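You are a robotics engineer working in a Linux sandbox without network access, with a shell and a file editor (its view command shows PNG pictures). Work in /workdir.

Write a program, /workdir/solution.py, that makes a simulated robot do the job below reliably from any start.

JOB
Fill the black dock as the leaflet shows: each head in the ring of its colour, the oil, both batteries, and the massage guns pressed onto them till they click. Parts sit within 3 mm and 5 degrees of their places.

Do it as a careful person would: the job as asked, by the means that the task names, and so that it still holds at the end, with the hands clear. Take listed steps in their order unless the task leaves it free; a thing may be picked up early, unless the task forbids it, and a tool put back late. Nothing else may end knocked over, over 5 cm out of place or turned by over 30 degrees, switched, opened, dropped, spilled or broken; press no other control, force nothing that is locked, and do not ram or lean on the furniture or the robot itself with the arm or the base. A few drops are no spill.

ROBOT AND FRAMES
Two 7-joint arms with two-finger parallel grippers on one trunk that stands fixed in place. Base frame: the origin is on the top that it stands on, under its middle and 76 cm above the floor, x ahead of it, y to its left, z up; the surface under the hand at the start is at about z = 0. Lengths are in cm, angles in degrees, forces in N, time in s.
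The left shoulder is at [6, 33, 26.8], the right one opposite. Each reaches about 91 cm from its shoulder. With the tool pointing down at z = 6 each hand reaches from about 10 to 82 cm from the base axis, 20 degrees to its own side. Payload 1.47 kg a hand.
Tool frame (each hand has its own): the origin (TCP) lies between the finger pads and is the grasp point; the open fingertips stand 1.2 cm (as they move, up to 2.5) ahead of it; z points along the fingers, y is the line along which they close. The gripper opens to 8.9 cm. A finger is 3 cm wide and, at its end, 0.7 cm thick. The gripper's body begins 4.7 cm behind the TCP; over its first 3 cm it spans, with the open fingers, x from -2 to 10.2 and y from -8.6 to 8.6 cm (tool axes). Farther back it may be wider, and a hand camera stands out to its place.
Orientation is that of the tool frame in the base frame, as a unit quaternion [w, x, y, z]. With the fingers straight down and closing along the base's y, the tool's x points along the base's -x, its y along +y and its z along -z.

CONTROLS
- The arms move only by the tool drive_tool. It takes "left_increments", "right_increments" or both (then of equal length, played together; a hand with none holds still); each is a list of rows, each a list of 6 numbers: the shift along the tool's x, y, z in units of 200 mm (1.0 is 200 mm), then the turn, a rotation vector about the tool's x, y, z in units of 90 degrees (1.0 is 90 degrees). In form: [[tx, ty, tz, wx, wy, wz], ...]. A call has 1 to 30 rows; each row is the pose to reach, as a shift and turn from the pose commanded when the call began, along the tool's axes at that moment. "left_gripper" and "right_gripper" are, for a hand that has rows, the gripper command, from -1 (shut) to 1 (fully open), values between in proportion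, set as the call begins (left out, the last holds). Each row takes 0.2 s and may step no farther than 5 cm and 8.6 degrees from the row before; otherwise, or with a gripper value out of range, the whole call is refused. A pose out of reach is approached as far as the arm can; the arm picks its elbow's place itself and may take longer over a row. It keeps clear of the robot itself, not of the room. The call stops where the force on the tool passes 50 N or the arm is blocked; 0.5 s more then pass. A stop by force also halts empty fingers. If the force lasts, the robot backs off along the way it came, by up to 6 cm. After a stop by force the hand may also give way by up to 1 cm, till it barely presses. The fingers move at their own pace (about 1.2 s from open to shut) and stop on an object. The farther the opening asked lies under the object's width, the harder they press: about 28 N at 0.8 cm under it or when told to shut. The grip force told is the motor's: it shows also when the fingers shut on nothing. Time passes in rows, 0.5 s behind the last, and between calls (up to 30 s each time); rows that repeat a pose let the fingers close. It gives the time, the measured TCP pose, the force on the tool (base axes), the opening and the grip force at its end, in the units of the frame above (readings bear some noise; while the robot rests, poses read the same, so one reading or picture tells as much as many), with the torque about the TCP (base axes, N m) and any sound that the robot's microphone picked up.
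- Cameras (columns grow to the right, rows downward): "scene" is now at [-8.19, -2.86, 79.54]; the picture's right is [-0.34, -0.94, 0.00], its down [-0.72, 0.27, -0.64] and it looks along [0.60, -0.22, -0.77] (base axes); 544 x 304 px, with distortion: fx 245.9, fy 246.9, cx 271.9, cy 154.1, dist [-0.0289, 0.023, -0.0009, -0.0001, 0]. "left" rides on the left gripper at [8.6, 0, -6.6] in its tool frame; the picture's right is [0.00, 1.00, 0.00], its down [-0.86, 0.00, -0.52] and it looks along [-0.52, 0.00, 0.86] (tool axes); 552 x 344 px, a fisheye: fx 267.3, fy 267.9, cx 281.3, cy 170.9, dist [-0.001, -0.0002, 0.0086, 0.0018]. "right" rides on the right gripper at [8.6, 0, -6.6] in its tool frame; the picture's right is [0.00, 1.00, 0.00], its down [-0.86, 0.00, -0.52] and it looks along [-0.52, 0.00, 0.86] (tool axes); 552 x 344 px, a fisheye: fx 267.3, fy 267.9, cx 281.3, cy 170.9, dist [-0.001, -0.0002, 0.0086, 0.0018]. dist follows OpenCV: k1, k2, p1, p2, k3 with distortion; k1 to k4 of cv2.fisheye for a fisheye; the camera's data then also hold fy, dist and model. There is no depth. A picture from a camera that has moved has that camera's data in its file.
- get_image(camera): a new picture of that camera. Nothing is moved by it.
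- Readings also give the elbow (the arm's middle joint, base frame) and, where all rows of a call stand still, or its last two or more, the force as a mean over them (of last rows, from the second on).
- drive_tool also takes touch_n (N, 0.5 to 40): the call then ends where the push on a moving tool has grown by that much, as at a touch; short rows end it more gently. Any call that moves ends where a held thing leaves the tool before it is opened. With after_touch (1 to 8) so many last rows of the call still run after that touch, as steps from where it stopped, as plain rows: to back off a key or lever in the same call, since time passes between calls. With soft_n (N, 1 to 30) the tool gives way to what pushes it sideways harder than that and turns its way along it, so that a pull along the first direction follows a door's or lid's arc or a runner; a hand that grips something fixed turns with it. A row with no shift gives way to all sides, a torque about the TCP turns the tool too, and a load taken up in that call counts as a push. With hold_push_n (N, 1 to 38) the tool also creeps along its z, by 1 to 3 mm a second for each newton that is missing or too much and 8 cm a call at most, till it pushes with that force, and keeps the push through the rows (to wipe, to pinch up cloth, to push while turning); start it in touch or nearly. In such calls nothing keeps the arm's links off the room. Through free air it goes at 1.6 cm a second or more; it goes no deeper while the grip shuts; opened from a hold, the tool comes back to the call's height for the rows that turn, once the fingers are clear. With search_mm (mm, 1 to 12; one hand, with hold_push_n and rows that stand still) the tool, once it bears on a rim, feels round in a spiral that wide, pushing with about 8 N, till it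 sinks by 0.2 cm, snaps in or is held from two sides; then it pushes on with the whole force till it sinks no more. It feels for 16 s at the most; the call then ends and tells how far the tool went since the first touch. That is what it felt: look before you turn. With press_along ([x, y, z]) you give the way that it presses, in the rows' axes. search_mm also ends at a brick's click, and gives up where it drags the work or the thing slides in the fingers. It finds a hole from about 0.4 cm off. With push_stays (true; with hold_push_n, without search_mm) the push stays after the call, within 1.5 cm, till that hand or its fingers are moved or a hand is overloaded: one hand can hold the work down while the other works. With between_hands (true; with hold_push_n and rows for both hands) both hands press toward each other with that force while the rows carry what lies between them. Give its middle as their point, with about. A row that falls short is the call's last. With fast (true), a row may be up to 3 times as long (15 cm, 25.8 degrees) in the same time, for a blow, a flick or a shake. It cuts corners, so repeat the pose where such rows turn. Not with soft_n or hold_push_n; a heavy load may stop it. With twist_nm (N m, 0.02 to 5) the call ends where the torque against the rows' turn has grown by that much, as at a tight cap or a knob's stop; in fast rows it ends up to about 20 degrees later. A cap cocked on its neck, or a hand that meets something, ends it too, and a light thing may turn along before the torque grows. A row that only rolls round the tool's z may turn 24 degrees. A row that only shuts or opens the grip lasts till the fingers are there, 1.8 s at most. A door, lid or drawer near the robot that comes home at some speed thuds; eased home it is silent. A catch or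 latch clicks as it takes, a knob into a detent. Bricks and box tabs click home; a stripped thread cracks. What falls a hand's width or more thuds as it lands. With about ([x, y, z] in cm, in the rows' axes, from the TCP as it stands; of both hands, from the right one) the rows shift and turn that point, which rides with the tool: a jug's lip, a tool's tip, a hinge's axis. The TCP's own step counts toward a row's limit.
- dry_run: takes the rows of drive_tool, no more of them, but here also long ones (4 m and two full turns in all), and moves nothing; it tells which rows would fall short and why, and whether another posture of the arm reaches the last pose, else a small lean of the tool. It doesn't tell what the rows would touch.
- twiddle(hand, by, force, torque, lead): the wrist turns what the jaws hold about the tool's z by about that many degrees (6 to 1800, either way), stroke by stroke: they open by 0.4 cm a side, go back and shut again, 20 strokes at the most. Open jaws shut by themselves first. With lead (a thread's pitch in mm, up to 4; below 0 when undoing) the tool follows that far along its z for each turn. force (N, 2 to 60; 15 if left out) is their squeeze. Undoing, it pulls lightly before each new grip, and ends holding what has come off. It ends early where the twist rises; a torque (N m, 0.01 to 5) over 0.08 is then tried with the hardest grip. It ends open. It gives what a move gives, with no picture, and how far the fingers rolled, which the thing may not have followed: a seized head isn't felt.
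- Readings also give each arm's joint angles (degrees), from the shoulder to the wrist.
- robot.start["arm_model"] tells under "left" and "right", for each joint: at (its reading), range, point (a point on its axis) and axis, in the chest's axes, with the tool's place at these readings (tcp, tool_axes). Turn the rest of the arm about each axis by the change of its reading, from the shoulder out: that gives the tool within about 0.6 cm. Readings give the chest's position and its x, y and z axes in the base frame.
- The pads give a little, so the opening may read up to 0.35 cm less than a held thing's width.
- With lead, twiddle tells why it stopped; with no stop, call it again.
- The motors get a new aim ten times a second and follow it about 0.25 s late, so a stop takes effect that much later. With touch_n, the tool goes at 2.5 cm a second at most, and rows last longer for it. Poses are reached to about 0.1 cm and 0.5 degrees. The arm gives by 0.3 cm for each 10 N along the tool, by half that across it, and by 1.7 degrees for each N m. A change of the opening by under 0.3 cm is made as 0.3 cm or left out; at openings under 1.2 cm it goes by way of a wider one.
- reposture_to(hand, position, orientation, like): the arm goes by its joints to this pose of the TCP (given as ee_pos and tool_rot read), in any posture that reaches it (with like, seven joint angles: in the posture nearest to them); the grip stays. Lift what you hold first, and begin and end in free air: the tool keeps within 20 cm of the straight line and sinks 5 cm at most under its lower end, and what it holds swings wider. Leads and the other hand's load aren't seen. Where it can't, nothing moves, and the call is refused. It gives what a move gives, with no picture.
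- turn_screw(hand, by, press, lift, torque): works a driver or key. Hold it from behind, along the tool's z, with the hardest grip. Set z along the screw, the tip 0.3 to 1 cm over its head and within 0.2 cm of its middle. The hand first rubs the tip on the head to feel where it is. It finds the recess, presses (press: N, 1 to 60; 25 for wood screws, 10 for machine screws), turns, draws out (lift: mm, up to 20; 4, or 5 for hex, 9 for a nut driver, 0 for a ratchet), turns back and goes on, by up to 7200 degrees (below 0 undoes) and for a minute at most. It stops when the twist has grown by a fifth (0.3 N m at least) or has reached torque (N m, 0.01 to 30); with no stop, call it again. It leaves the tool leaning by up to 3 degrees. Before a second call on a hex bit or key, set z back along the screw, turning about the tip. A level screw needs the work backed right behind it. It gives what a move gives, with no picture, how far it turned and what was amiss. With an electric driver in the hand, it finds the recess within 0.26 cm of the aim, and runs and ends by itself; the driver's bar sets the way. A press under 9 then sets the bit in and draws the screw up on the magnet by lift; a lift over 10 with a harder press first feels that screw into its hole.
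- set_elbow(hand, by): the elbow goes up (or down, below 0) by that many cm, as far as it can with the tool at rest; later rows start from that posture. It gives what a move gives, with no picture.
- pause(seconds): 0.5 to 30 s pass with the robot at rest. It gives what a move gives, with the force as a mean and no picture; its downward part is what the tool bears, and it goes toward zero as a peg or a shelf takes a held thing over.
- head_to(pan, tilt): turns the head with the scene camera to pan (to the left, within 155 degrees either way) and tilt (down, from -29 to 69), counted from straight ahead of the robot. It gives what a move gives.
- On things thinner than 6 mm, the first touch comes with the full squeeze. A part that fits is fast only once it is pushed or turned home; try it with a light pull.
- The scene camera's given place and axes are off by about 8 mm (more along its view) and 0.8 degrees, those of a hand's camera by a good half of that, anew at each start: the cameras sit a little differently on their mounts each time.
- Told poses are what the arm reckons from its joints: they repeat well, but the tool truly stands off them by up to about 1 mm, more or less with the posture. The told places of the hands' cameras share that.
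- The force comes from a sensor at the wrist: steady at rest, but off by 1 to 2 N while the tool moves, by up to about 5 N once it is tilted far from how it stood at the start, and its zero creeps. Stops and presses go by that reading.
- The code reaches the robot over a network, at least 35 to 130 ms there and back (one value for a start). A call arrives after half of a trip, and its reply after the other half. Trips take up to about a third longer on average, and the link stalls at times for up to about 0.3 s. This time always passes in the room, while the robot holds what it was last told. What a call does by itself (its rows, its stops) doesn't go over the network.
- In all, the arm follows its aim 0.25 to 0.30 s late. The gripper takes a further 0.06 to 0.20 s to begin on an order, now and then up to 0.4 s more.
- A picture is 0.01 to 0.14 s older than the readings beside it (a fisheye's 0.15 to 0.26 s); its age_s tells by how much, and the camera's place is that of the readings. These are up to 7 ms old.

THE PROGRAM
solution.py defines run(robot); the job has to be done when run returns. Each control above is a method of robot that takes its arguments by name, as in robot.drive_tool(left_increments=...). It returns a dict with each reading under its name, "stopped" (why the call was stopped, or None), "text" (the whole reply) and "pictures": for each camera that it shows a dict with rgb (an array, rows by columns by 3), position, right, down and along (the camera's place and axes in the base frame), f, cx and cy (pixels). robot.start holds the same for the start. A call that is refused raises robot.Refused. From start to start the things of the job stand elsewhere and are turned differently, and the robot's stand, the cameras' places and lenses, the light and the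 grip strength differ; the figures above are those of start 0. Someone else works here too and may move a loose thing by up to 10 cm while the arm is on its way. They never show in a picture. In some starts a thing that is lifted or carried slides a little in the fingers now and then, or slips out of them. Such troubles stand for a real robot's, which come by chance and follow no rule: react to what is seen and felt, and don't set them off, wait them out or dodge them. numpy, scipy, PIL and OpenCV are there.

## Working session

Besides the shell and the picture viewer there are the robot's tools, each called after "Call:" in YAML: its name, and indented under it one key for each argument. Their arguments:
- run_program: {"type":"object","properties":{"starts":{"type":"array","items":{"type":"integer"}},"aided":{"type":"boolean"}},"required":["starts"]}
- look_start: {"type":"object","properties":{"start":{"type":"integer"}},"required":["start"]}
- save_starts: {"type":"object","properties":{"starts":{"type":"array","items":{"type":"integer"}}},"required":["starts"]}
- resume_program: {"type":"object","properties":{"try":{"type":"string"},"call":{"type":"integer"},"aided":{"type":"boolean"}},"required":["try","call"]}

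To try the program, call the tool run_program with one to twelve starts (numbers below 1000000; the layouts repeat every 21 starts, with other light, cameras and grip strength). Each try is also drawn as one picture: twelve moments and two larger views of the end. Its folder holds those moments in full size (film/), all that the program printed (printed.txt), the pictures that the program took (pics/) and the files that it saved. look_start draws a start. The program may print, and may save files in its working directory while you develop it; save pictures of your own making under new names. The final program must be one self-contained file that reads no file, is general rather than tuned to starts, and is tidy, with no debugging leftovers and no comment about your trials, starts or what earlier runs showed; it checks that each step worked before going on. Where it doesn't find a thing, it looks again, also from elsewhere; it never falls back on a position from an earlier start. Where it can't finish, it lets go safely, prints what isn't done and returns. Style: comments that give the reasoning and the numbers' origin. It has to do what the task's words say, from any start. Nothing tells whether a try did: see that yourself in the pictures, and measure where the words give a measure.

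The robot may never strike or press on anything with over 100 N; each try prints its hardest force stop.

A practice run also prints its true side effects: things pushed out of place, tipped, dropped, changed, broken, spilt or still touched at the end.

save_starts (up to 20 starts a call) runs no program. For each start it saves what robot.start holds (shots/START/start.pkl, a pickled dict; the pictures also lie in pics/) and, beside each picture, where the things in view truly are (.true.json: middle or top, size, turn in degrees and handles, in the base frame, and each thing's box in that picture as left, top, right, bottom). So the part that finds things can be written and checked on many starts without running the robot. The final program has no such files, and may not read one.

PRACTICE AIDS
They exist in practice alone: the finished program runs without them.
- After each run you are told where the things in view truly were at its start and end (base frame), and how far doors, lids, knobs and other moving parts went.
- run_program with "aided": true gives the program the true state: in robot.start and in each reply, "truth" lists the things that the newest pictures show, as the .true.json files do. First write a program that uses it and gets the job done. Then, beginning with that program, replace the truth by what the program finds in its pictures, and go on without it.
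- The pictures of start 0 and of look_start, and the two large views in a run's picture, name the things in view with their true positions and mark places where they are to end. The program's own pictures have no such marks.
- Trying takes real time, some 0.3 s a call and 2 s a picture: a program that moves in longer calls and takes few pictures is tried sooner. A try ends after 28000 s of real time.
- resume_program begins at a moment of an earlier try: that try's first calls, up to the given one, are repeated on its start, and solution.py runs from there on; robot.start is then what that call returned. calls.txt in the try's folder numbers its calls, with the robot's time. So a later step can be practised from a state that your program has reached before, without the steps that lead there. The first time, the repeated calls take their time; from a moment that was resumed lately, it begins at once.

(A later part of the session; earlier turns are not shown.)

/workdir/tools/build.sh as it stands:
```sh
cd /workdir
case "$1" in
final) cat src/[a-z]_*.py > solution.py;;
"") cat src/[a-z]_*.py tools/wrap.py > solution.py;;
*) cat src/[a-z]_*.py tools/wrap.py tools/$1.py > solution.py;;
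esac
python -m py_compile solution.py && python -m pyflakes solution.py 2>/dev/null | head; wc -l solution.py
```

```bash
cd /workdir; export OMP_NUM_THREADS=1 OPENBLAS_NUM_THREADS=1
( (N=20 timeout 500 python tools/t_cal.py 2.5 0.5 0.5 1 2) > /tmp/c0.txt 2>&1 & (N=30 timeout 500 python tools/t_cal.py -1 0 0 1 2) > /tmp/c1.txt 2>&1; wait); cat /tmp/c0.txt /tmp/c1.txt
sh tools/build.sh final; awk 'length>100' solution.py; rm -rf /tmp/src_035; cp -r src /tmp/src_035; diff <(cat /tmp/src_033/[a-z]_*.py) solution.py; md5sum solution.py
```

```text
20 runs; failed 0.0 no leaflet 0.0 mount err max [0.14 0.57] leaflet mean [-0.03 -1.59 -0.25] sd [0.2  0.09 0.43] range [-0.52 -1.75 -1.08] [ 0.25 -1.43  0.71]
s/022_start70 [-0.15 -0.38 -0.05] mount err [0. 0.] leaflet [-1.07 -1.55] -0.4 True 
30 runs; failed 0.0 no leaflet 0.0 mount err max [0.01 0.02] leaflet mean [-0.08 -1.59 -0.18] sd [0.24 0.14 0.42] range [-1.07 -2.03 -0.83] [ 0.17 -1.37  0.67]
2060 solution.py
963,964c963,964
< # The hands' cameras sit some 0.4 cm and 0.5 degrees off their told places.
< MOUNT_WEIGHTS = np.diag(1 / np.r_[[0.4] * 3, np.radians([0.5] * 3)])
---
> # The hands' cameras sit some 0.4 cm and 0.5 degrees off their told places, more along their view.
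> MOUNT_WEIGHTS = np.diag(1 / np.r_[0.4, 0.4, 0.8, np.radians([0.5] * 3)])
1036a1037,1045
> def fit_lengthwise(thing, views, scene):
>     """Fits a thing that looks much alike all along its x, and so may be 10 cm off that way."""
>     others = [other for other in scene if other is not thing]
>     fit([sliding(thing)], views, others)
>     slid = [Thing(thing.kind, thing.pose @ pose(X * along)) for along in range(-12, 13)]
>     thing.move_to(max(slid, key=lambda double: judge(double, views, others)[0]).pose)
>     fit([sliding(thing)], views, others)
> 
> 
1259c1268,1270
<             return abs(thing.pose[2, 3]) < 1.5 and np.mean(floors > 0) < 0.05
---
>             # The dock is sought before the camera is calibrated, and may seem 3 cm too high or low.
>             most_rise = 4 if thing is self.dock else 1.5
>             return abs(thing.pose[2, 3]) < most_rise and np.mean(floors > 0) < 0.05
1308a1320,1321
>                 if thing.kind in ('tray', 'leaflet'):
>                     fit_lengthwise(thing, views, self.things)
1712a1726,1735
>     def find_from_above(self, thing):
>         """Goes through a thing's overviews till it is found. Returns the view that showed it."""
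>         for distance, (target, pitch) in itertools.product((44, 39), OVERVIEWS[thing.kind]):
>             if self.go_to_any([viewpoint(target, distance, 0, pitch, 180)]):
>                 self.views.append(self.look())
>                 self.world.search(self.views[-1:], target, [thing])
>                 if thing in self.world.things:
>                     return self.views[-1]
>         return None
> 
1716,1721c1739,1740
<         for thing in (world.dock, world.leaflet):
<             for target, pitch in OVERVIEWS[thing.kind]:
<                 if thing in world.lost and self.go_to_any([viewpoint(target, 44, 0, pitch, 180)]):
<                     self.views.append(self.look())
<                     world.search(self.views[-1:], target, [thing])
<         if world.dock in world.lost:
---
>         view = self.find_from_above(world.dock)
>         if not view:
1722a1742,1744
>         calibrate_roughly(self.arm, [view], world.dock, 2)
>         if world.leaflet in world.lost:
>             self.find_from_above(world.leaflet)
1726a1749,1751
>         # The first camera has to place the dock as well; as a rule, the second finds it placed.
>         first = not self.other(arm).calibrated
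>         leeway = 2 if first or dock in world.lost else 0.05
1729,1730d1753
<         # The first camera has to place the dock as well; the second finds it placed.
<         leeway = 2 if arm is self.right else 0.05
1742a1766,1767
>         if first and world.leaflet in world.things:     # it was found by the uncalibrated camera
>             fit_lengthwise(world.leaflet, self.views, world.things)
2013c2038
<         while self.steps[None] < PATIENCE:
---
>         while self.steps[None] < PATIENCE and self.upsets_in_a_row < PATIENCE // 3:
e7cfa571d06559b79a9b8e72a0a45cd5  solution.py
```

Call:
run_program:
  starts: [3003,3004,3005,3006,3007,3008,3009,3010,3011,3012,3013]

```text
start 3003: the program ran to its end; ended at 674 s after 305 calls; force stops 0; side effects: none; picture: runs/040_start3003/film.png
truly, at the start (base frame, cm): massage gun dock middle [51.3, -27.1, 1.4], turned 10.0 degrees; ball massage head middle [62.0, -4.9, 3.9], turned 94.0 degrees; flat massage head middle [60.8, 11.1, 3.0], turned 94.0 degrees; bullet massage head middle [63.5, -47.4, 3.8], turned 87.0 degrees; fork massage head middle [58.8, 2.9, 3.6], turned 142.0 degrees; wedge massage head middle [62.8, -63.4, 3.6], turned 87.0 degrees; cushion massage head middle [61.7, -52.3, 3.5], turned 107.0 degrees; massage oil bottle middle [54.9, -44.4, 5.4], turned 87.0 degrees; gun battery middle [54.0, -65.4, 4.1], turned 87.0 degrees; gun battery middle [52.0, 12.9, 4.1], turned 94.0 degrees; massage gun middle [54.4, -54.9, 6.0], turned 177.0 degrees; massage gun middle [52.7, 2.4, 6.0], turned 4.0 degrees; right massage gun parts tray middle [56.7, 2.8, 1.0], turned 94.0 degrees; massage gun dock leaflet middle [24.0, -11.8, 13.3], turned 96.0 degrees; left massage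 gun parts tray middle [58.4, -55.2, 1.0], turned 87.0 degrees; table box left latch middle [31.3, 32.7, 11.9], turned to 148.0 degrees (shut 0.0, open 150.0)
truly, at the end (base frame, cm): massage gun dock middle [51.4, -27.1, 1.4], turned 9.0 degrees; ball massage head middle [45.2, -35.4, 4.3], turned 100.0 degrees; flat massage head middle [52.5, -34.1, 3.4], turned 19.0 degrees; bullet massage head middle [60.0, -32.9, 4.2], turned 69.0 degrees; fork massage head middle [44.3, -29.7, 4.0], turned 8.0 degrees; wedge massage head middle [51.7, -28.4, 4.0], turned 9.0 degrees; cushion massage head middle [59.1, -27.2, 3.9], turned 81.0 degrees; massage oil bottle middle [50.5, -21.2, 5.8], turned 139.0 degrees; gun battery middle [57.8, -20.0, 4.5], turned -170.0 degrees; gun battery middle [43.0, -22.5, 4.5], turned 9.0 degrees; massage gun middle [43.1, -23.0, 11.9], turned 9.0 degrees; massage gun middle [57.9, -20.5, 11.9], turned 10.0 degrees; table box left latch middle [31.3, 32.7, 11.9], turned to 148.0 degrees (shut 0.0, open 150.0); storage box middle [31.0, 50.0, 8.0], turned 91.0 degrees; green t-shirt middle [53.7, 48.0, 3.0], its own corners (two of the hem, then the upper outer ends) [[61.4, 45.9, 0.2], [54.8, 50.9, 0.5], [54.9, 56.6, 0.1], [59.2, 39.1, 0.1]], the middle of its top edge [43.8, 50.5, 0.9], 18% lying open; left massage gun parts tray middle [58.4, -55.2, 1.0], turned 87.0 degrees
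truly, parts that move: table box left latch turns from 0 (shut) to 150 (open) degrees: 148 at the start, 148 to 148 on the way, 148 at the end
The dock is filled and both guns have clicked.

start 3004: the program ran to its end; ended at 657 s after 294 calls; force stops 0; side effects: none; picture: runs/040_start3004/film.png
truly, at the start (base frame, cm): massage gun dock middle [53.4, -21.0, 1.4], turned 81.0 degrees; ball massage head middle [64.7, 2.2, 3.9], turned 95.0 degrees; flat massage head middle [63.2, 18.1, 3.0], turned 95.0 degrees; bullet massage head middle [66.3, -43.0, 3.8], turned 92.0 degrees; fork massage head middle [64.0, 10.2, 3.6], turned 95.0 degrees; wedge massage head middle [66.9, -59.0, 3.6], turned 92.0 degrees; cushion massage head middle [66.3, -53.6, 3.5], turned 92.0 degrees; massage oil bottle middle [57.5, -40.7, 5.4], turned 92.0 degrees; gun battery middle [58.3, -61.7, 4.1], turned 92.0 degrees; gun battery middle [54.4, 19.7, 4.1], turned 95.0 degrees; massage gun middle [57.9, -51.2, 6.0], turned -178.0 degrees; massage gun middle [53.1, 3.7, 6.0], turned -100.0 degrees; massage gun dock leaflet middle [26.5, -14.6, 13.3], turned 96.0 degrees; right massage gun parts tray middle [59.3, 9.7, 1.0], turned 95.0 degrees; tee shirt middle [16.4, -51.0, 2.2], its own corners (two of the hem, then the upper outer ends) [[-9.1, -39.6, 0.3], [-9.0, -55.9, 0.9], [25.4, -60.5, 3.5], [26.5, -40.3, 4.6]], the middle of its top edge [38.5, -51.4, 0.8], 34% lying open; table box left latch middle [36.3, 37.7, 11.9], turned to 148.0 degrees (shut 0.0, open 150.0)
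truly, at the end (base frame, cm): massage gun dock middle [53.4, -21.0, 1.4], turned 81.0 degrees; ball massage head middle [59.3, -29.5, 4.3], turned 78.0 degrees; flat massage head middle [60.6, -22.1, 3.4], turned 19.0 degrees; bullet massage head middle [61.8, -14.7, 4.2], turned 120.0 degrees; fork massage head middle [53.6, -28.5, 4.0], turned 81.0 degrees; wedge massage head middle [54.8, -21.2, 4.0], turned 80.0 degrees; cushion massage head middle [56.0, -13.8, 3.9], turned 155.0 degrees; massage oil bottle middle [47.6, -20.0, 5.8], turned 158.0 degrees; gun battery middle [48.6, -12.6, 4.5], turned -99.0 degrees; gun battery middle [46.4, -27.4, 4.5], turned 81.0 degrees; massage gun middle [46.9, -27.5, 11.9], turned 81.0 degrees; massage gun middle [49.1, -12.7, 11.9], turned 80.0 degrees; table box left latch middle [36.3, 37.7, 11.9], turned to 148.0 degrees (shut 0.0, open 150.0); storage box middle [36.0, 55.0, 8.0], turned 91.0 degrees; green t-shirt middle [58.7, 53.0, 3.0], its own corners (two of the hem, then the upper outer ends) [[66.4, 50.9, 0.2], [59.8, 55.9, 0.5], [59.9, 61.6, 0.1], [64.2, 44.1, 0.1]], the middle of its top edge [48.8, 55.5, 0.9], 18% lying open; left massage gun parts tray middle [61.9, -51.2, 1.0], turned 92.0 degrees
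truly, parts that move: table box left latch turns from 0 (shut) to 150 (open) degrees: 148 at the start, 148 to 148 on the way, 148 at the end
The dock is filled and both guns have clicked.

start 3005: the program ran to its end; ended at 859 s after 363 calls; force stops 0; side effects: none; picture: runs/040_start3005/film.png
truly, at the start (base frame, cm): massage gun dock middle [59.1, -20.3, 1.4], turned 86.0 degrees; ball massage head middle [64.7, 0.2, 3.9], turned 92.0 degrees; flat massage head middle [64.2, 16.2, 3.0], turned 92.0 degrees; bullet massage head middle [67.7, -44.6, 3.8], turned 81.0 degrees; fork massage head middle [64.5, 8.2, 3.6], turned 92.0 degrees; wedge massage head middle [65.1, -60.4, 3.6], turned 81.0 degrees; cushion massage head middle [64.7, -51.5, 3.5], turned 58.0 degrees; massage oil bottle middle [59.5, -40.6, 5.4], turned 81.0 degrees; gun battery middle [56.1, -61.3, 4.1], turned 81.0 degrees; gun battery middle [55.4, 18.3, 4.1], turned 92.0 degrees; massage gun middle [57.8, -51.0, 6.0], turned 171.0 degrees; massage gun middle [56.8, 2.7, 3.0], turned 4.0 degrees; right massage gun parts tray middle [59.8, 8.0, 1.0], turned 92.0 degrees; left massage gun parts tray middle [61.8, -51.7, 1.0], turned 81.0 degrees; massage gun dock leaflet middle [25.2, -14.5, 13.3], turned 88.0 degrees; table box left latch middle [36.3, 37.7, 11.9], turned to 148.0 degrees (shut 0.0, open 150.0)
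truly, at the end (base frame, cm): massage gun dock middle [59.1, -20.3, 1.4], turned 86.0 degrees; ball massage head middle [65.7, -28.2, 4.3], turned 98.0 degrees; flat massage head middle [66.3, -20.8, 3.4], turned 39.0 degrees; bullet massage head middle [66.8, -13.3, 4.2], turned 96.0 degrees; fork massage head middle [59.9, -27.8, 4.0], turned 86.0 degrees; wedge massage head middle [60.4, -20.4, 4.0], turned 85.0 degrees; cushion massage head middle [61.1, -12.9, 3.9], turned 99.0 degrees; massage oil bottle middle [53.2, -19.9, 5.8], turned 139.0 degrees; gun battery middle [53.7, -12.4, 4.5], turned -95.0 degrees; gun battery middle [52.6, -27.3, 4.5], turned 86.0 degrees; massage gun middle [53.1, -27.3, 11.9], turned 86.0 degrees; massage gun middle [54.2, -12.4, 11.9], turned 85.0 degrees; table box left latch middle [36.3, 37.7, 11.9], turned to 148.0 degrees (shut 0.0, open 150.0); storage box middle [36.0, 55.0, 8.0], turned 91.0 degrees; green t-shirt middle [58.7, 53.0, 3.0], its own corners (two of the hem, then the upper outer ends) [[66.4, 50.9, 0.2], [59.8, 55.9, 0.5], [59.9, 61.6, 0.1], [64.2, 44.1, 0.1]], the middle of its top edge [48.8, 55.5, 0.9], 18% lying open; left massage gun parts tray middle [61.7, -51.7, 1.0], turned 81.0 degrees
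truly, parts that move: table box left latch turns from 0 (shut) to 150 (open) degrees: 148 at the start, 148 to 148 on the way, 148 at the end
The dock is filled and both guns have clicked.

start 3006: the program ran to its end; ended at 805 s after 368 calls; force stops 0; side effects: none; picture: runs/040_start3006/film.png
truly, at the start (base frame, cm): massage gun dock middle [62.0, -22.1, 1.4], turned 91.0 degrees; ball massage head middle [66.1, -1.6, 3.9], turned 92.0 degrees; flat massage head middle [65.6, 14.4, 3.0], turned 92.0 degrees; bullet massage head middle [66.1, -42.4, 3.8], turned 95.0 degrees; fork massage head middle [64.0, 4.9, 3.6], turned -152.0 degrees; wedge massage head middle [67.6, -58.4, 3.6], turned 95.0 degrees; cushion massage head middle [66.8, -50.4, 3.5], turned 95.0 degrees; massage oil bottle middle [57.2, -40.6, 5.4], turned 95.0 degrees; gun battery middle [59.1, -61.6, 4.1], turned 95.0 degrees; gun battery middle [56.9, 16.6, 4.1], turned 92.0 degrees; massage gun middle [58.2, -51.1, 6.0], turned -175.0 degrees; massage gun middle [57.2, 6.1, 6.0], turned 2.0 degrees; sports vest middle [18.0, -80.7, 3.7], its own corners (two of the hem, then the upper outer ends) [[38.6, -84.7, 0.2], [-4.3, -78.4, 0.9], [8.7, -81.5, 4.1], [31.2, -84.8, 4.0]], the middle of its top edge [20.4, -82.1, 7.2], 30% lying open; shorts middle [16.1, -70.9, 1.0], its own corners (two of the hem, then the upper outer ends) [[42.3, -80.6, 0.2], [37.3, -57.5, 0.2], [-9.2, -63.8, 1.4], [-3.7, -83.6, 0.2]], the middle of its top edge [-7.2, -72.0, 0.6], 49% lying open; tee shirt middle [16.4, -51.0, 2.2], its own corners (two of the hem, then the upper outer ends) [[-9.1, -39.6, 0.3], [-9.0, -55.9, 0.9], [25.4, -60.5, 3.5], [26.5, -40.3, 4.6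]], the middle of its top edge [38.5, -51.4, 0.8], 34% lying open; massage gun dock leaflet middle [29.1, -7.4, 13.3], turned 84.0 degrees
truly, at the end (base frame, cm): massage gun dock middle [62.0, -22.1, 1.4], turned 91.0 degrees; ball massage head middle [69.4, -29.4, 4.3], turned 57.0 degrees; flat massage head middle [69.3, -21.8, 3.4], turned 43.0 degrees; bullet massage head middle [69.1, -14.4, 4.2], turned 118.0 degrees; fork massage head middle [63.7, -29.6, 4.0], turned -87.0 degrees; wedge massage head middle [63.4, -22.1, 4.0], turned 91.0 degrees; cushion massage head middle [63.3, -14.5, 3.9], turned 123.0 degrees; massage oil bottle middle [56.1, -22.1, 5.8], turned 149.0 degrees; gun battery middle [55.8, -14.7, 4.5], turned -89.0 degrees; gun battery middle [56.2, -29.7, 4.5], turned -89.0 degrees; massage gun middle [56.7, -29.7, 11.9], turned 91.0 degrees; massage gun middle [56.3, -14.7, 11.9], turned 91.0 degrees; table box left latch middle [36.3, 37.7, 11.9], turned to 148.0 degrees (shut 0.0, open 150.0); storage box middle [36.0, 55.0, 8.0], turned 91.0 degrees; green t-shirt middle [58.7, 53.0, 3.0], its own corners (two of the hem, then the upper outer ends) [[66.4, 50.9, 0.2], [59.8, 55.9, 0.5], [59.9, 61.6, 0.1], [64.2, 44.1, 0.1]], the middle of its top edge [48.8, 55.5, 0.9], 18% lying open; left massage gun parts tray middle [62.2, -50.8, 1.0], turned 95.0 degrees
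truly, parts that move: table box left latch turns from 0 (shut) to 150 (open) degrees: 148 at the start, 148 to 148 on the way, 148 at the end
The dock is filled and both guns have clicked.

start 3007: the program ran to its end; ended at 741 s after 308 calls; force stops 0; side effects: none; picture: runs/040_start3007/film.png
truly, at the start (base frame, cm): massage gun dock middle [55.4, -18.3, 1.4], turned -1.0 degrees; ball massage head middle [66.7, -0.3, 3.9], turned 90.0 degrees; flat massage head middle [66.7, 15.7, 3.0], turned 90.0 degrees; bullet massage head middle [66.2, -39.4, 3.8], turned 92.0 degrees; fork massage head middle [63.9, 9.4, 3.6], turned 112.0 degrees; wedge massage head middle [66.8, -55.4, 3.6], turned 92.0 degrees; cushion massage head middle [65.9, -50.0, 3.5], turned -166.0 degrees; massage oil bottle middle [57.4, -37.1, 5.4], turned 92.0 degrees; gun battery middle [58.2, -58.1, 4.1], turned 92.0 degrees; gun battery middle [58.0, 18.1, 4.1], turned 90.0 degrees; massage gun middle [57.8, -47.6, 6.0], turned -178.0 degrees; massage gun middle [58.0, 7.6, 6.0], turned 0.0 degrees; massage gun dock leaflet middle [24.0, -12.0, 13.3], turned 93.0 degrees; right massage gun parts tray middle [62.0, 7.7, 1.0], turned 90.0 degrees; tee shirt middle [16.4, -51.0, 2.2], its own corners (two of the hem, then the upper outer ends) [[-9.1, -39.6, 0.3], [-9.0, -55.9, 0.9], [25.4, -60.5, 3.5], [26.5, -40.3, 4.6]], the middle of its top edge [38.5, -51.4, 0.8], 34% lying open; table box left latch middle [36.3, 37.7, 11.9], turned to 148.0 degrees (shut 0.0, open 150.0)
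truly, at the end (base frame, cm): massage gun dock middle [55.4, -18.3, 1.4], turned -1.0 degrees; ball massage head middle [47.8, -25.4, 4.3], turned 72.0 degrees; flat massage head middle [55.3, -25.5, 3.4], turned 121.0 degrees; bullet massage head middle [62.7, -25.6, 4.2], turned 146.0 degrees; fork massage head middle [47.9, -19.6, 4.0], turned -1.0 degrees; wedge massage head middle [55.3, -19.8, 4.0], turned 178.0 degrees; cushion massage head middle [62.9, -19.8, 3.9], turned -118.0 degrees; massage oil bottle middle [55.5, -12.3, 5.8], turned 167.0 degrees; gun battery middle [63.0, -12.5, 4.5], turned 179.0 degrees; gun battery middle [48.0, -12.3, 4.5], turned -1.0 degrees; massage gun middle [48.0, -12.8, 11.9], turned 0.0 degrees; massage gun middle [63.0, -13.0, 11.9], turned -1.0 degrees; table box left latch middle [36.3, 37.7, 11.9], turned to 148.0 degrees (shut 0.0, open 150.0); storage box middle [36.0, 55.0, 8.0], turned 91.0 degrees; green t-shirt middle [58.7, 53.0, 3.0], its own corners (two of the hem, then the upper outer ends) [[66.4, 50.9, 0.2], [59.8, 55.9, 0.5], [59.9, 61.6, 0.1], [64.2, 44.1, 0.1]], the middle of its top edge [48.8, 55.5, 0.9], 18% lying open; left massage gun parts tray middle [61.7, -47.6, 1.0], turned 92.0 degrees
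truly, parts that move: table box left latch turns from 0 (shut) to 150 (open) degrees: 148 at the start, 148 to 148 on the way, 148 at the end
The dock is filled and both guns have clicked.

start 3008: the program ran to its end; ended at 708 s after 314 calls; force stops 0; side effects: none; picture: runs/040_start3008/film.png
truly, at the start (base frame, cm): massage gun dock middle [59.1, -26.5, 1.4], turned 85.0 degrees; ball massage head middle [68.1, -4.4, 3.9], turned 93.0 degrees; flat massage head middle [67.2, 11.6, 3.0], turned 93.0 degrees; bullet massage head middle [65.0, -47.2, 3.8], turned 98.0 degrees; fork massage head middle [65.9, 1.8, 3.6], turned -100.0 degrees; wedge massage head middle [67.1, -63.0, 3.6], turned 98.0 degrees; cushion massage head middle [66.0, -55.1, 3.5], turned 98.0 degrees; massage oil bottle middle [56.0, -45.7, 5.4], turned 98.0 degrees; gun battery middle [58.8, -66.6, 4.1], turned 98.0 degrees; gun battery middle [58.3, 13.5, 4.1], turned 93.0 degrees; massage gun middle [57.4, -56.1, 6.0], turned -172.0 degrees; massage gun middle [57.2, -0.9, 6.0], turned 85.0 degrees; massage gun dock leaflet middle [31.3, -15.3, 13.3], turned 77.0 degrees; left massage gun parts tray middle [61.4, -55.7, 1.0], turned 98.0 degrees; tee shirt middle [16.4, -56.0, 2.2], its own corners (two of the hem, then the upper outer ends) [[-9.1, -44.6, 0.3], [-9.0, -60.9, 0.9], [25.4, -65.5, 3.5], [26.5, -45.3, 4.6]], the middle of its top edge [38.5, -56.4, 0.8], 34% lying open; right massage gun parts tray middle [62.9, 3.3, 1.0], turned 93.0 degrees
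truly, at the end (base frame, cm): massage gun dock middle [59.1, -26.5, 1.4], turned 85.0 degrees; ball massage head middle [65.6, -34.7, 4.3], turned 71.0 degrees; flat massage head middle [66.3, -27.2, 3.4], turned 15.0 degrees; bullet massage head middle [67.0, -19.7, 4.2], turned 116.0 degrees; fork massage head middle [59.9, -34.1, 4.0], turned 85.0 degrees; wedge massage head middle [60.5, -26.6, 4.0], turned 85.0 degrees; cushion massage head middle [61.3, -19.2, 3.9], turned 122.0 degrees; massage oil bottle middle [53.2, -26.0, 5.8], turned 143.0 degrees; gun battery middle [53.8, -18.5, 4.5], turned -96.0 degrees; gun battery middle [52.4, -33.4, 4.5], turned 85.0 degrees; massage gun middle [52.9, -33.5, 11.9], turned 85.0 degrees; massage gun middle [54.3, -18.5, 11.9], turned 85.0 degrees; table box left latch middle [36.3, 32.7, 11.9], turned to 148.0 degrees (shut 0.0, open 150.0); storage box middle [36.0, 50.0, 8.0], turned 91.0 degrees; green t-shirt middle [58.7, 48.0, 3.0], its own corners (two of the hem, then the upper outer ends) [[66.4, 45.9, 0.2], [59.8, 50.9, 0.5], [59.9, 56.6, 0.1], [64.2, 39.1, 0.1]], the middle of its top edge [48.8, 50.5, 0.9], 18% lying open; table box right latch middle [35.7, 67.3, 11.9], turned to 148.0 degrees (shut 0.0, open 150.0)
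truly, parts that move: table box left latch turns from 0 (shut) to 150 (open) degrees: 148 at the start, 148 to 148 on the way, 148 at the end; table box right latch turns from 0 (shut) to 150 (open) degrees: 148 at the start, 148 to 148 on the way, 148 at the end
The dock is filled and both guns have clicked.

start 3009: the program ran to its end; ended at 735 s after 322 calls; force stops 0; side effects: none; picture: runs/040_start3009/film.png
truly, at the start (base frame, cm): massage gun dock middle [56.2, -20.6, 1.4], turned 90.0 degrees; ball massage head middle [65.6, 1.8, 3.9], turned 98.0 degrees; flat massage head middle [63.5, 17.6, 3.0], turned 98.0 degrees; bullet massage head middle [66.7, -41.4, 3.8], turned 89.0 degrees; fork massage head middle [64.5, 9.7, 3.6], turned 98.0 degrees; wedge massage head middle [66.5, -57.4, 3.6], turned 89.0 degrees; cushion massage head middle [66.6, -49.4, 3.5], turned 89.0 degrees; massage oil bottle middle [58.0, -38.7, 5.4], turned 89.0 degrees; gun battery middle [57.7, -59.6, 4.1], turned 89.0 degrees; gun battery middle [54.5, 18.8, 4.1], turned 98.0 degrees; massage gun middle [57.9, -49.2, 6.0], turned 179.0 degrees; massage gun middle [55.7, 4.1, 3.0], turned -30.0 degrees; massage gun dock leaflet middle [26.5, -12.0, 13.3], turned 85.0 degrees; sports vest middle [18.0, -80.7, 3.7], its own corners (two of the hem, then the upper outer ends) [[38.6, -84.7, 0.2], [-4.3, -78.4, 0.9], [8.7, -81.5, 4.1], [31.2, -84.8, 4.0]], the middle of its top edge [20.4, -82.1, 7.2], 30% lying open; shorts middle [16.1, -70.9, 1.0], its own corners (two of the hem, then the upper outer ends) [[42.3, -80.6, 0.2], [37.3, -57.5, 0.2], [-9.2, -63.8, 1.4], [-3.7, -83.6, 0.2]], the middle of its top edge [-7.2, -72.0, 0.6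], 49% lying open; right massage gun parts tray middle [59.9, 9.0, 1.0], turned 98.0 degrees
truly, at the end (base frame, cm): massage gun dock middle [56.2, -20.6, 1.4], turned 90.0 degrees; ball massage head middle [63.5, -28.1, 4.3], turned 78.0 degrees; flat massage head middle [63.4, -20.6, 3.4], turned 31.0 degrees; bullet massage head middle [63.5, -13.1, 4.2], turned 104.0 degrees; fork massage head middle [57.7, -28.0, 4.0], turned 90.0 degrees; wedge massage head middle [57.7, -20.5, 4.0], turned 89.0 degrees; cushion massage head middle [57.7, -13.0, 3.9], turned 118.0 degrees; massage oil bottle middle [50.3, -20.6, 5.8], turned 144.0 degrees; gun battery middle [50.2, -13.1, 4.5], turned -91.0 degrees; gun battery middle [50.2, -28.1, 4.5], turned 90.0 degrees; massage gun middle [50.7, -28.1, 11.9], turned 90.0 degrees; massage gun middle [50.7, -13.1, 11.9], turned 89.0 degrees; table box left latch middle [36.3, 37.7, 11.9], turned to 148.0 degrees (shut 0.0, open 150.0); storage box middle [36.0, 55.0, 8.0], turned 91.0 degrees; green t-shirt middle [58.7, 53.0, 3.0], its own corners (two of the hem, then the upper outer ends) [[66.4, 50.9, 0.2], [59.8, 55.9, 0.5], [59.9, 61.6, 0.1], [64.2, 44.1, 0.1]], the middle of its top edge [48.8, 55.5, 0.9], 18% lying open; left massage gun parts tray middle [61.8, -49.3, 1.0], turned 89.0 degrees
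truly, parts that move: table box left latch turns from 0 (shut) to 150 (open) degrees: 148 at the start, 148 to 148 on the way, 148 at the end
The dock is filled and both guns have clicked.

start 3010: the program ran to its end; ended at 929 s after 416 calls; force stops 0; side effects: none; picture: runs/040_start3010/film.png
truly, at the start (base frame, cm): massage gun dock middle [56.1, -19.4, 1.4], turned 90.0 degrees; ball massage head middle [66.7, -0.3, 3.9], turned 90.0 degrees; flat massage head middle [66.7, 15.7, 3.0], turned 90.0 degrees; bullet massage head middle [65.9, -42.0, 3.8], turned 98.0 degrees; fork massage head middle [67.1, 10.0, 3.6], turned 9.0 degrees; wedge massage head middle [68.0, -57.9, 3.6], turned 98.0 degrees; cushion massage head middle [67.0, -50.0, 3.5], turned 98.0 degrees; massage oil bottle middle [57.0, -40.6, 5.4], turned 98.0 degrees; gun battery middle [59.7, -61.4, 4.1], turned 98.0 degrees; gun battery middle [58.0, 18.1, 4.1], turned 90.0 degrees; massage gun middle [58.4, -51.0, 6.0], turned -172.0 degrees; massage gun middle [58.0, 7.6, 6.0], turned 0.0 degrees; sports vest middle [18.0, -80.7, 3.7], its own corners (two of the hem, then the upper outer ends) [[38.6, -84.7, 0.2], [-4.3, -78.4, 0.9], [8.7, -81.5, 4.1], [31.2, -84.8, 4.0]], the middle of its top edge [20.4, -82.1, 7.2], 30% lying open; shorts middle [16.1, -70.9, 1.0], its own corners (two of the hem, then the upper outer ends) [[42.3, -80.6, 0.2], [37.3, -57.5, 0.2], [-9.2, -63.8, 1.4], [-3.7, -83.6, 0.2]], the middle of its top edge [-7.2, -72.0, 0.6], 49% lying open; tee shirt middle [16.4, -51.0, 2.2], its own corners (two of the hem, then the upper outer ends) [[-9.1, -39.6, 0.3], [-9.0, -55.9, 0.9], [25.4, -60.5, 3.5], [26.5, -40.3, 4.6]],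 the middle of its top edge [38.5, -51.4, 0.8], 34% lying open; right massage gun parts tray middle [62.0, 7.7, 1.0], turned 90.0 degrees
truly, at the end (base frame, cm): massage gun dock middle [56.1, -19.4, 1.4], turned 90.0 degrees; ball massage head middle [63.3, -26.9, 4.3], turned 81.0 degrees; flat massage head middle [63.2, -19.4, 3.4], turned 148.0 degrees; bullet massage head middle [63.4, -11.9, 4.2], turned 117.0 degrees; fork massage head middle [57.5, -27.0, 4.0], turned -89.0 degrees; wedge massage head middle [57.5, -19.4, 4.0], turned 89.0 degrees; cushion massage head middle [57.5, -11.9, 3.9], turned 138.0 degrees; massage oil bottle middle [50.1, -19.3, 5.8], turned 155.0 degrees; gun battery middle [50.1, -11.8, 4.5], turned 90.0 degrees; gun battery middle [50.0, -26.8, 4.5], turned 90.0 degrees; massage gun middle [50.5, -26.8, 11.9], turned 90.0 degrees; massage gun middle [50.6, -11.8, 11.9], turned 90.0 degrees; table box left latch middle [36.3, 37.7, 11.9], turned to 148.0 degrees (shut 0.0, open 150.0); storage box middle [36.0, 55.0, 8.0], turned 91.0 degrees; green t-shirt middle [58.7, 53.0, 3.0], its own corners (two of the hem, then the upper outer ends) [[66.4, 50.9, 0.2], [59.8, 55.9, 0.5], [59.9, 61.6, 0.1], [64.2, 44.1, 0.1]], the middle of its top edge [48.8, 55.5, 0.9], 18% lying open; left massage gun parts tray middle [62.3, -50.6, 1.0], turned 98.0 degrees
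truly, parts that move: table box left latch turns from 0 (shut) to 150 (open) degrees: 148 at the start, 148 to 148 on the way, 148 at the end
Looking again: stopped in row 7 (right hand): the held thing left the tool; the commanded pose is now the measured one
The dock is filled and both guns have clicked.

start 3011: the program ran to its end; ended at 721 s after 309 calls; force stops 0; side effects: none; picture: runs/040_start3011/film.png
truly, at the start (base frame, cm): massage gun dock middle [55.3, -21.8, 1.4], turned 12.0 degrees; ball massage head middle [67.1, -1.1, 3.9], turned 94.0 degrees; flat massage head middle [65.8, 14.9, 3.0], turned 94.0 degrees; bullet massage head middle [66.5, -43.8, 3.8], turned 93.0 degrees; fork massage head middle [66.4, 6.9, 3.6], turned 94.0 degrees; wedge massage head middle [67.4, -59.8, 3.6], turned 93.0 degrees; cushion massage head middle [66.0, -49.4, 3.5], turned 117.0 degrees; massage oil bottle middle [57.7, -41.7, 5.4], turned 93.0 degrees; gun battery middle [58.8, -62.7, 4.1], turned 93.0 degrees; gun battery middle [57.0, 16.6, 4.1], turned 94.0 degrees; massage gun middle [58.2, -52.2, 6.0], turned -177.0 degrees; massage gun middle [57.8, 6.1, 6.0], turned 4.0 degrees; right massage gun parts tray middle [61.8, 6.5, 1.0], turned 94.0 degrees; massage gun dock leaflet middle [23.8, -9.4, 13.3], turned 90.0 degrees; tee shirt middle [16.4, -51.0, 2.2], its own corners (two of the hem, then the upper outer ends) [[-9.1, -39.6, 0.3], [-9.0, -55.9, 0.9], [25.4, -60.5, 3.5], [26.5, -40.3, 4.6]], the middle of its top edge [38.5, -51.4, 0.8], 34% lying open; left massage gun parts tray middle [62.2, -52.1, 1.0], turned 93.0 degrees
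truly, at the end (base frame, cm): massage gun dock middle [55.3, -21.8, 1.4], turned 12.0 degrees; ball massage head middle [49.4, -30.4, 4.3], turned 67.0 degrees; flat massage head middle [56.8, -28.9, 3.4], turned 115.0 degrees; bullet massage head middle [64.1, -27.4, 4.2], turned 73.0 degrees; fork massage head middle [48.4, -24.7, 4.0], turned 12.0 degrees; wedge massage head middle [55.6, -23.2, 4.0], turned 11.0 degrees; cushion massage head middle [63.0, -21.6, 3.9], turned 91.0 degrees; massage oil bottle middle [54.1, -15.9, 5.8], turned 159.0 degrees; gun battery middle [61.4, -14.5, 4.5], turned -168.0 degrees; gun battery middle [46.8, -17.6, 4.5], turned 12.0 degrees; massage gun middle [46.9, -18.0, 11.9], turned 13.0 degrees; massage gun middle [61.5, -15.0, 11.9], turned 12.0 degrees; table box left latch middle [36.3, 37.7, 11.9], turned to 148.0 degrees (shut 0.0, open 150.0); storage box middle [36.0, 55.0, 8.0], turned 91.0 degrees; green t-shirt middle [58.7, 53.0, 3.0], its own corners (two of the hem, then the upper outer ends) [[66.4, 50.9, 0.2], [59.8, 55.9, 0.5], [59.9, 61.6, 0.1], [64.2, 44.1, 0.1]], the middle of its top edge [48.8, 55.5, 0.9], 18% lying open; left massage gun parts tray middle [62.2, -52.1, 1.0], turned 93.0 degrees
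truly, parts that move: table box left latch turns from 0 (shut) to 150 (open) degrees: 148 at the start, 148 to 148 on the way, 148 at the end
The dock is filled and both guns have clicked.

start 3012: the program ran to its end; ended at 733 s after 318 calls; force stops 0; side effects: none; picture: runs/040_start3012/film.png
truly, at the start (base frame, cm): massage gun dock middle [60.3, -19.5, 1.4], turned -5.0 degrees; ball massage head middle [66.7, -0.3, 3.9], turned 90.0 degrees; flat massage head middle [66.7, 15.7, 3.0], turned 90.0 degrees; bullet massage head middle [66.7, -41.7, 3.8], turned 90.0 degrees; fork massage head middle [64.0, 6.4, 3.6], turned -129.0 degrees; wedge massage head middle [66.7, -57.7, 3.6], turned 90.0 degrees; cushion massage head middle [66.7, -49.7, 3.5], turned 90.0 degrees; massage oil bottle middle [58.0, -39.1, 5.4], turned 90.0 degrees; gun battery middle [58.0, -60.1, 4.1], turned 90.0 degrees; gun battery middle [58.0, 18.1, 4.1], turned 90.0 degrees; massage gun middle [58.0, -49.6, 6.0], turned 180.0 degrees; massage gun middle [58.0, 7.6, 6.0], turned 0.0 degrees; massage gun dock leaflet middle [28.3, -9.0, 13.3], turned 81.0 degrees; right massage gun parts tray middle [62.0, 7.7, 1.0], turned 90.0 degrees; table box left latch middle [36.3, 37.7, 11.9], turned to 148.0 degrees (shut 0.0, open 150.0); tee shirt middle [16.4, -51.0, 2.2], its own corners (two of the hem, then the upper outer ends) [[-9.1, -39.6, 0.3], [-9.0, -55.9, 0.9], [25.4, -60.5, 3.5], [26.5, -40.3, 4.6]], the middle of its top edge [38.5, -51.4, 0.8], 34% lying open
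truly, at the end (base frame, cm): massage gun dock middle [60.3, -19.5, 1.4], turned -5.0 degrees; ball massage head middle [52.2, -26.0, 4.3], turned 96.0 degrees; flat massage head middle [59.6, -26.6, 3.4], turned 104.0 degrees; bullet massage head middle [67.1, -27.3, 4.2], turned 132.0 degrees; fork massage head middle [52.7, -20.2, 4.0], turned -6.0 degrees; wedge massage head middle [60.2, -20.9, 4.0], turned 175.0 degrees; cushion massage head middle [67.7, -21.6, 3.9], turned 111.0 degrees; massage oil bottle middle [60.9, -13.4, 5.8], turned 169.0 degrees; gun battery middle [68.3, -14.2, 4.5], turned 175.0 degrees; gun battery middle [53.4, -12.9, 4.5], turned -5.0 degrees; massage gun middle [68.2, -14.7, 11.9], turned -6.0 degrees; massage gun middle [53.4, -13.4, 11.9], turned -5.0 degrees; table box left latch middle [36.3, 37.7, 11.9], turned to 148.0 degrees (shut 0.0, open 150.0); storage box middle [36.0, 55.0, 8.0], turned 91.0 degrees; green t-shirt middle [58.7, 53.0, 3.0], its own corners (two of the hem, then the upper outer ends) [[66.4, 50.9, 0.2], [59.8, 55.9, 0.5], [59.9, 61.6, 0.1], [64.2, 44.1, 0.1]], the middle of its top edge [48.8, 55.5, 0.9], 18% lying open; left massage gun parts tray middle [62.0, -49.7, 1.0], turned 90.0 degrees
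truly, parts that move: table box left latch turns from 0 (shut) to 150 (open) degrees: 148 at the start, 148 to 148 on the way, 148 at the end
The dock is filled and both guns have clicked.

start 3013: the program ran to its end; ended at 813 s after 353 calls; force stops 0; side effects: none; picture: runs/040_start3013/film.png
truly, at the start (base frame, cm): massage gun dock middle [54.2, -18.4, 1.4], turned -3.0 degrees; ball massage head middle [67.6, 1.5, 3.9], turned 97.0 degrees; flat massage head middle [65.7, 17.4, 3.0], turned 97.0 degrees; bullet massage head middle [67.5, -45.8, 3.8], turned 84.0 degrees; fork massage head middle [66.6, 9.5, 3.6], turned 97.0 degrees; wedge massage head middle [65.7, -61.7, 3.6], turned 84.0 degrees; cushion massage head middle [66.6, -53.7, 3.5], turned 84.0 degrees; massage oil bottle middle [59.1, -42.2, 5.4], turned 84.0 degrees; gun battery middle [56.8, -63.1, 4.1], turned 84.0 degrees; gun battery middle [56.8, 18.7, 4.1], turned 97.0 degrees; massage gun middle [58.0, -52.7, 6.0], turned 174.0 degrees; massage gun middle [58.0, 8.3, 6.0], turned 7.0 degrees; left massage gun parts tray middle [61.9, -53.2, 1.0], turned 84.0 degrees; massage gun dock leaflet middle [24.9, -15.5, 13.3], turned 98.0 degrees; right massage gun parts tray middle [62.0, 8.9, 1.0], turned 97.0 degrees; tee shirt middle [16.4, -51.0, 2.2], its own corners (two of the hem, then the upper outer ends) [[-9.1, -39.6, 0.3], [-9.0, -55.9, 0.9], [25.4, -60.5, 3.5], [26.5, -40.3, 4.6]], the middle of its top edge [38.5, -51.4, 0.8], 34% lying open
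truly, at the end (base frame, cm): massage gun dock middle [54.2, -18.4, 1.4], turned -3.0 degrees; ball massage head middle [46.3, -25.1, 4.3], turned 105.0 degrees; flat massage head middle [53.9, -25.5, 3.4], turned 90.0 degrees; bullet massage head middle [61.3, -25.9, 4.2], turned 135.0 degrees; fork massage head middle [46.6, -19.4, 4.0], turned 177.0 degrees; wedge massage head middle [54.2, -19.8, 4.0], turned 176.0 degrees; cushion massage head middle [61.7, -20.1, 3.9], turned 112.0 degrees; massage oil bottle middle [54.6, -12.4, 5.8], turned 157.0 degrees; gun battery middle [62.0, -12.8, 4.5], turned 177.0 degrees; gun battery middle [47.0, -12.0, 4.5], turned -4.0 degrees; massage gun middle [47.0, -12.5, 11.9], turned -4.0 degrees; massage gun middle [62.0, -13.3, 11.9], turned -4.0 degrees; table box left latch middle [36.3, 37.7, 11.9], turned to 148.0 degrees (shut 0.0, open 150.0); storage box middle [36.0, 55.0, 8.0], turned 91.0 degrees; green t-shirt middle [58.7, 53.0, 3.0], its own corners (two of the hem, then the upper outer ends) [[66.4, 50.9, 0.2], [59.8, 55.9, 0.5], [59.9, 61.6, 0.1], [64.2, 44.1, 0.1]], the middle of its top edge [48.8, 55.5, 0.9], 18% lying open; left massage gun parts tray middle [61.8, -53.2, 1.0], turned 83.0 degrees
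truly, parts that move: table box left latch turns from 0 (shut) to 150 (open) degrees: 148 at the start, 148 to 148 on the way, 148 at the end
The dock is filled and both guns have clicked.
```

```bash
cd /workdir; md5sum solution.py runs/040_start3003/solution.py; cat > tools/ends.txt <<'E'
3003; 51.4 -27.1 9; 45.2 -35.4 4.3 0; 52.5 -34.1 3.4 0; 60.0 -32.9 4.2 0; 44.3 -29.7 4.0 8; 51.7 -28.4 4.0 9; 59.1 -27.2 3.9 0; 50.5 -21.2 5.8 0; 57.8 -20.0 4.5 -170; 43.0 -22.5 4.5 9; 43.1 -23.0 11.9 9; 57.9 -20.5 11.9 10
3004; 53.4 -21.0 81; 59.3 -29.5 4.3 0; 60.6 -22.1 3.4 0; 61.8 -14.7 4.2 0; 53.6 -28.5 4.0 81; 54.8 -21.2 4.0 80; 56.0 -13.8 3.9 0; 47.6 -20.0 5.8 0; 48.6 -12.6 4.5 -99; 46.4 -27.4 4.5 81; 46.9 -27.5 11.9 81; 49.1 -12.7 11.9 80
3005; 59.1 -20.3 86; 65.7 -28.2 4.3 0; 66.3 -20.8 3.4 0; 66.8 -13.3 4.2 0; 59.9 -27.8 4.0 86; 60.4 -20.4 4.0 85; 61.1 -12.9 3.9 0; 53.2 -19.9 5.8 0; 53.7 -12.4 4.5 -95; 52.6 -27.3 4.5 86; 53.1 -27.3 11.9 86; 54.2 -12.4 11.9 85
3006; 62.0 -22.1 91; 69.4 -29.4 4.3 0; 69.3 -21.8 3.4 0; 69.1 -14.4 4.2 0; 63.7 -29.6 4.0 -87; 63.4 -22.1 4.0 91; 63.3 -14.5 3.9 0; 56.1 -22.1 5.8 0; 55.8 -14.7 4.5 -89; 56.2 -29.7 4.5 -89; 56.7 -29.7 11.9 91; 56.3 -14.7 11.9 91
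3007; 55.4 -18.3 -1; 47.8 -25.4 4.3 0; 55.3 -25.5 3.4 0; 62.7 -25.6 4.2 0; 47.9 -19.6 4.0 -1; 55.3 -19.8 4.0 178; 62.9 -19.8 3.9 0; 55.5 -12.3 5.8 0; 63.0 -12.5 4.5 179; 48.0 -12.3 4.5 -1; 48.0 -12.8 11.9 0; 63.0 -13.0 11.9 -1
3008; 59.1 -26.5 85; 65.6 -34.7 4.3 0; 66.3 -27.2 3.4 0; 67.0 -19.7 4.2 0; 59.9 -34.1 4.0 85; 60.5 -26.6 4.0 85; 61.3 -19.2 3.9 0; 53.2 -26.0 5.8 0; 53.8 -18.5 4.5 -96; 52.4 -33.4 4.5 85; 52.9 -33.5 11.9 85; 54.3 -18.5 11.9 85
3009; 56.2 -20.6 90; 63.5 -28.1 4.3 0; 63.4 -20.6 3.4 0; 63.5 -13.1 4.2 0; 57.7 -28.0 4.0 90; 57.7 -20.5 4.0 89; 57.7 -13.0 3.9 0; 50.3 -20.6 5.8 0; 50.2 -13.1 4.5 -91; 50.2 -28.1 4.5 90; 50.7 -28.1 11.9 90; 50.7 -13.1 11.9 89
3010; 56.1 -19.4 90; 63.3 -26.9 4.3 0; 63.2 -19.4 3.4 0; 63.4 -11.9 4.2 0; 57.5 -27.0 4.0 -89; 57.5 -19.4 4.0 89; 57.5 -11.9 3.9 0; 50.1 -19.3 5.8 0; 50.1 -11.8 4.5 90; 50.0 -26.8 4.5 90; 50.5 -26.8 11.9 90; 50.6 -11.8 11.9 90
3011; 55.3 -21.8 12; 49.4 -30.4 4.3 0; 56.8 -28.9 3.4 0; 64.1 -27.4 4.2 0; 48.4 -24.7 4.0 12; 55.6 -23.2 4.0 11; 63.0 -21.6 3.9 0; 54.1 -15.9 5.8 0; 61.4 -14.5 4.5 -168; 46.8 -17.6 4.5 12; 46.9 -18.0 11.9 13; 61.5 -15.0 11.9 12
3012; 60.3 -19.5 -5; 52.2 -26.0 4.3 0; 59.6 -26.6 3.4 0; 67.1 -27.3 4.2 0; 52.7 -20.2 4.0 -6; 60.2 -20.9 4.0 175; 67.7 -21.6 3.9 0; 60.9 -13.4 5.8 0; 68.3 -14.2 4.5 175; 53.4 -12.9 4.5 -5; 68.2 -14.7 11.9 -6; 53.4 -13.4 11.9 -5
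3013; 54.2 -18.4 -3; 46.3 -25.1 4.3 0; 53.9 -25.5 3.4 0; 61.3 -25.9 4.2 0; 46.6 -19.4 4.0 177; 54.2 -19.8 4.0 176; 61.7 -20.1 3.9 0; 54.6 -12.4 5.8 0; 62.0 -12.8 4.5 177; 47.0 -12.0 4.5 -4; 47.0 -12.5 11.9 -4; 62.0 -13.3 11.9 -4
E
python tools/endcheck.py
```

```text
e7cfa571d06559b79a9b8e72a0a45cd5  solution.py
e7cfa571d06559b79a9b8e72a0a45cd5  runs/040_start3003/solution.py
3003 xy max 0.13 (flat)  z max 0.0  turn max 1 (fork)
3004 xy max 0.14 (oil)  z max 0.0  turn max 1 (wedge)
3005 xy max 0.11 (ball)  z max 0.0  turn max 1 (wedge)
3006 xy max 0.18 (oil)  z max 0.0  turn max 2 (fork)
3007 xy max 0.13 (wedge)  z max 0.0  turn max 1 (wedge)
3008 xy max 0.12 (cushion)  z max 0.0  turn max 1 (bat)
3009 xy max 0.14 (fork)  z max 0.0  turn max 1 (wedge)
3010 xy max 0.11 (flat)  z max 0.0  turn max 1 (fork)
3011 xy max 0.16 (bat)  z max 0.0  turn max 1 (wedge)
3012 xy max 0.14 (oil)  z max 0.0  turn max 1 (fork)
3013 xy max 0.12 (cushion)  z max 0.0  turn max 1 (wedge)
```

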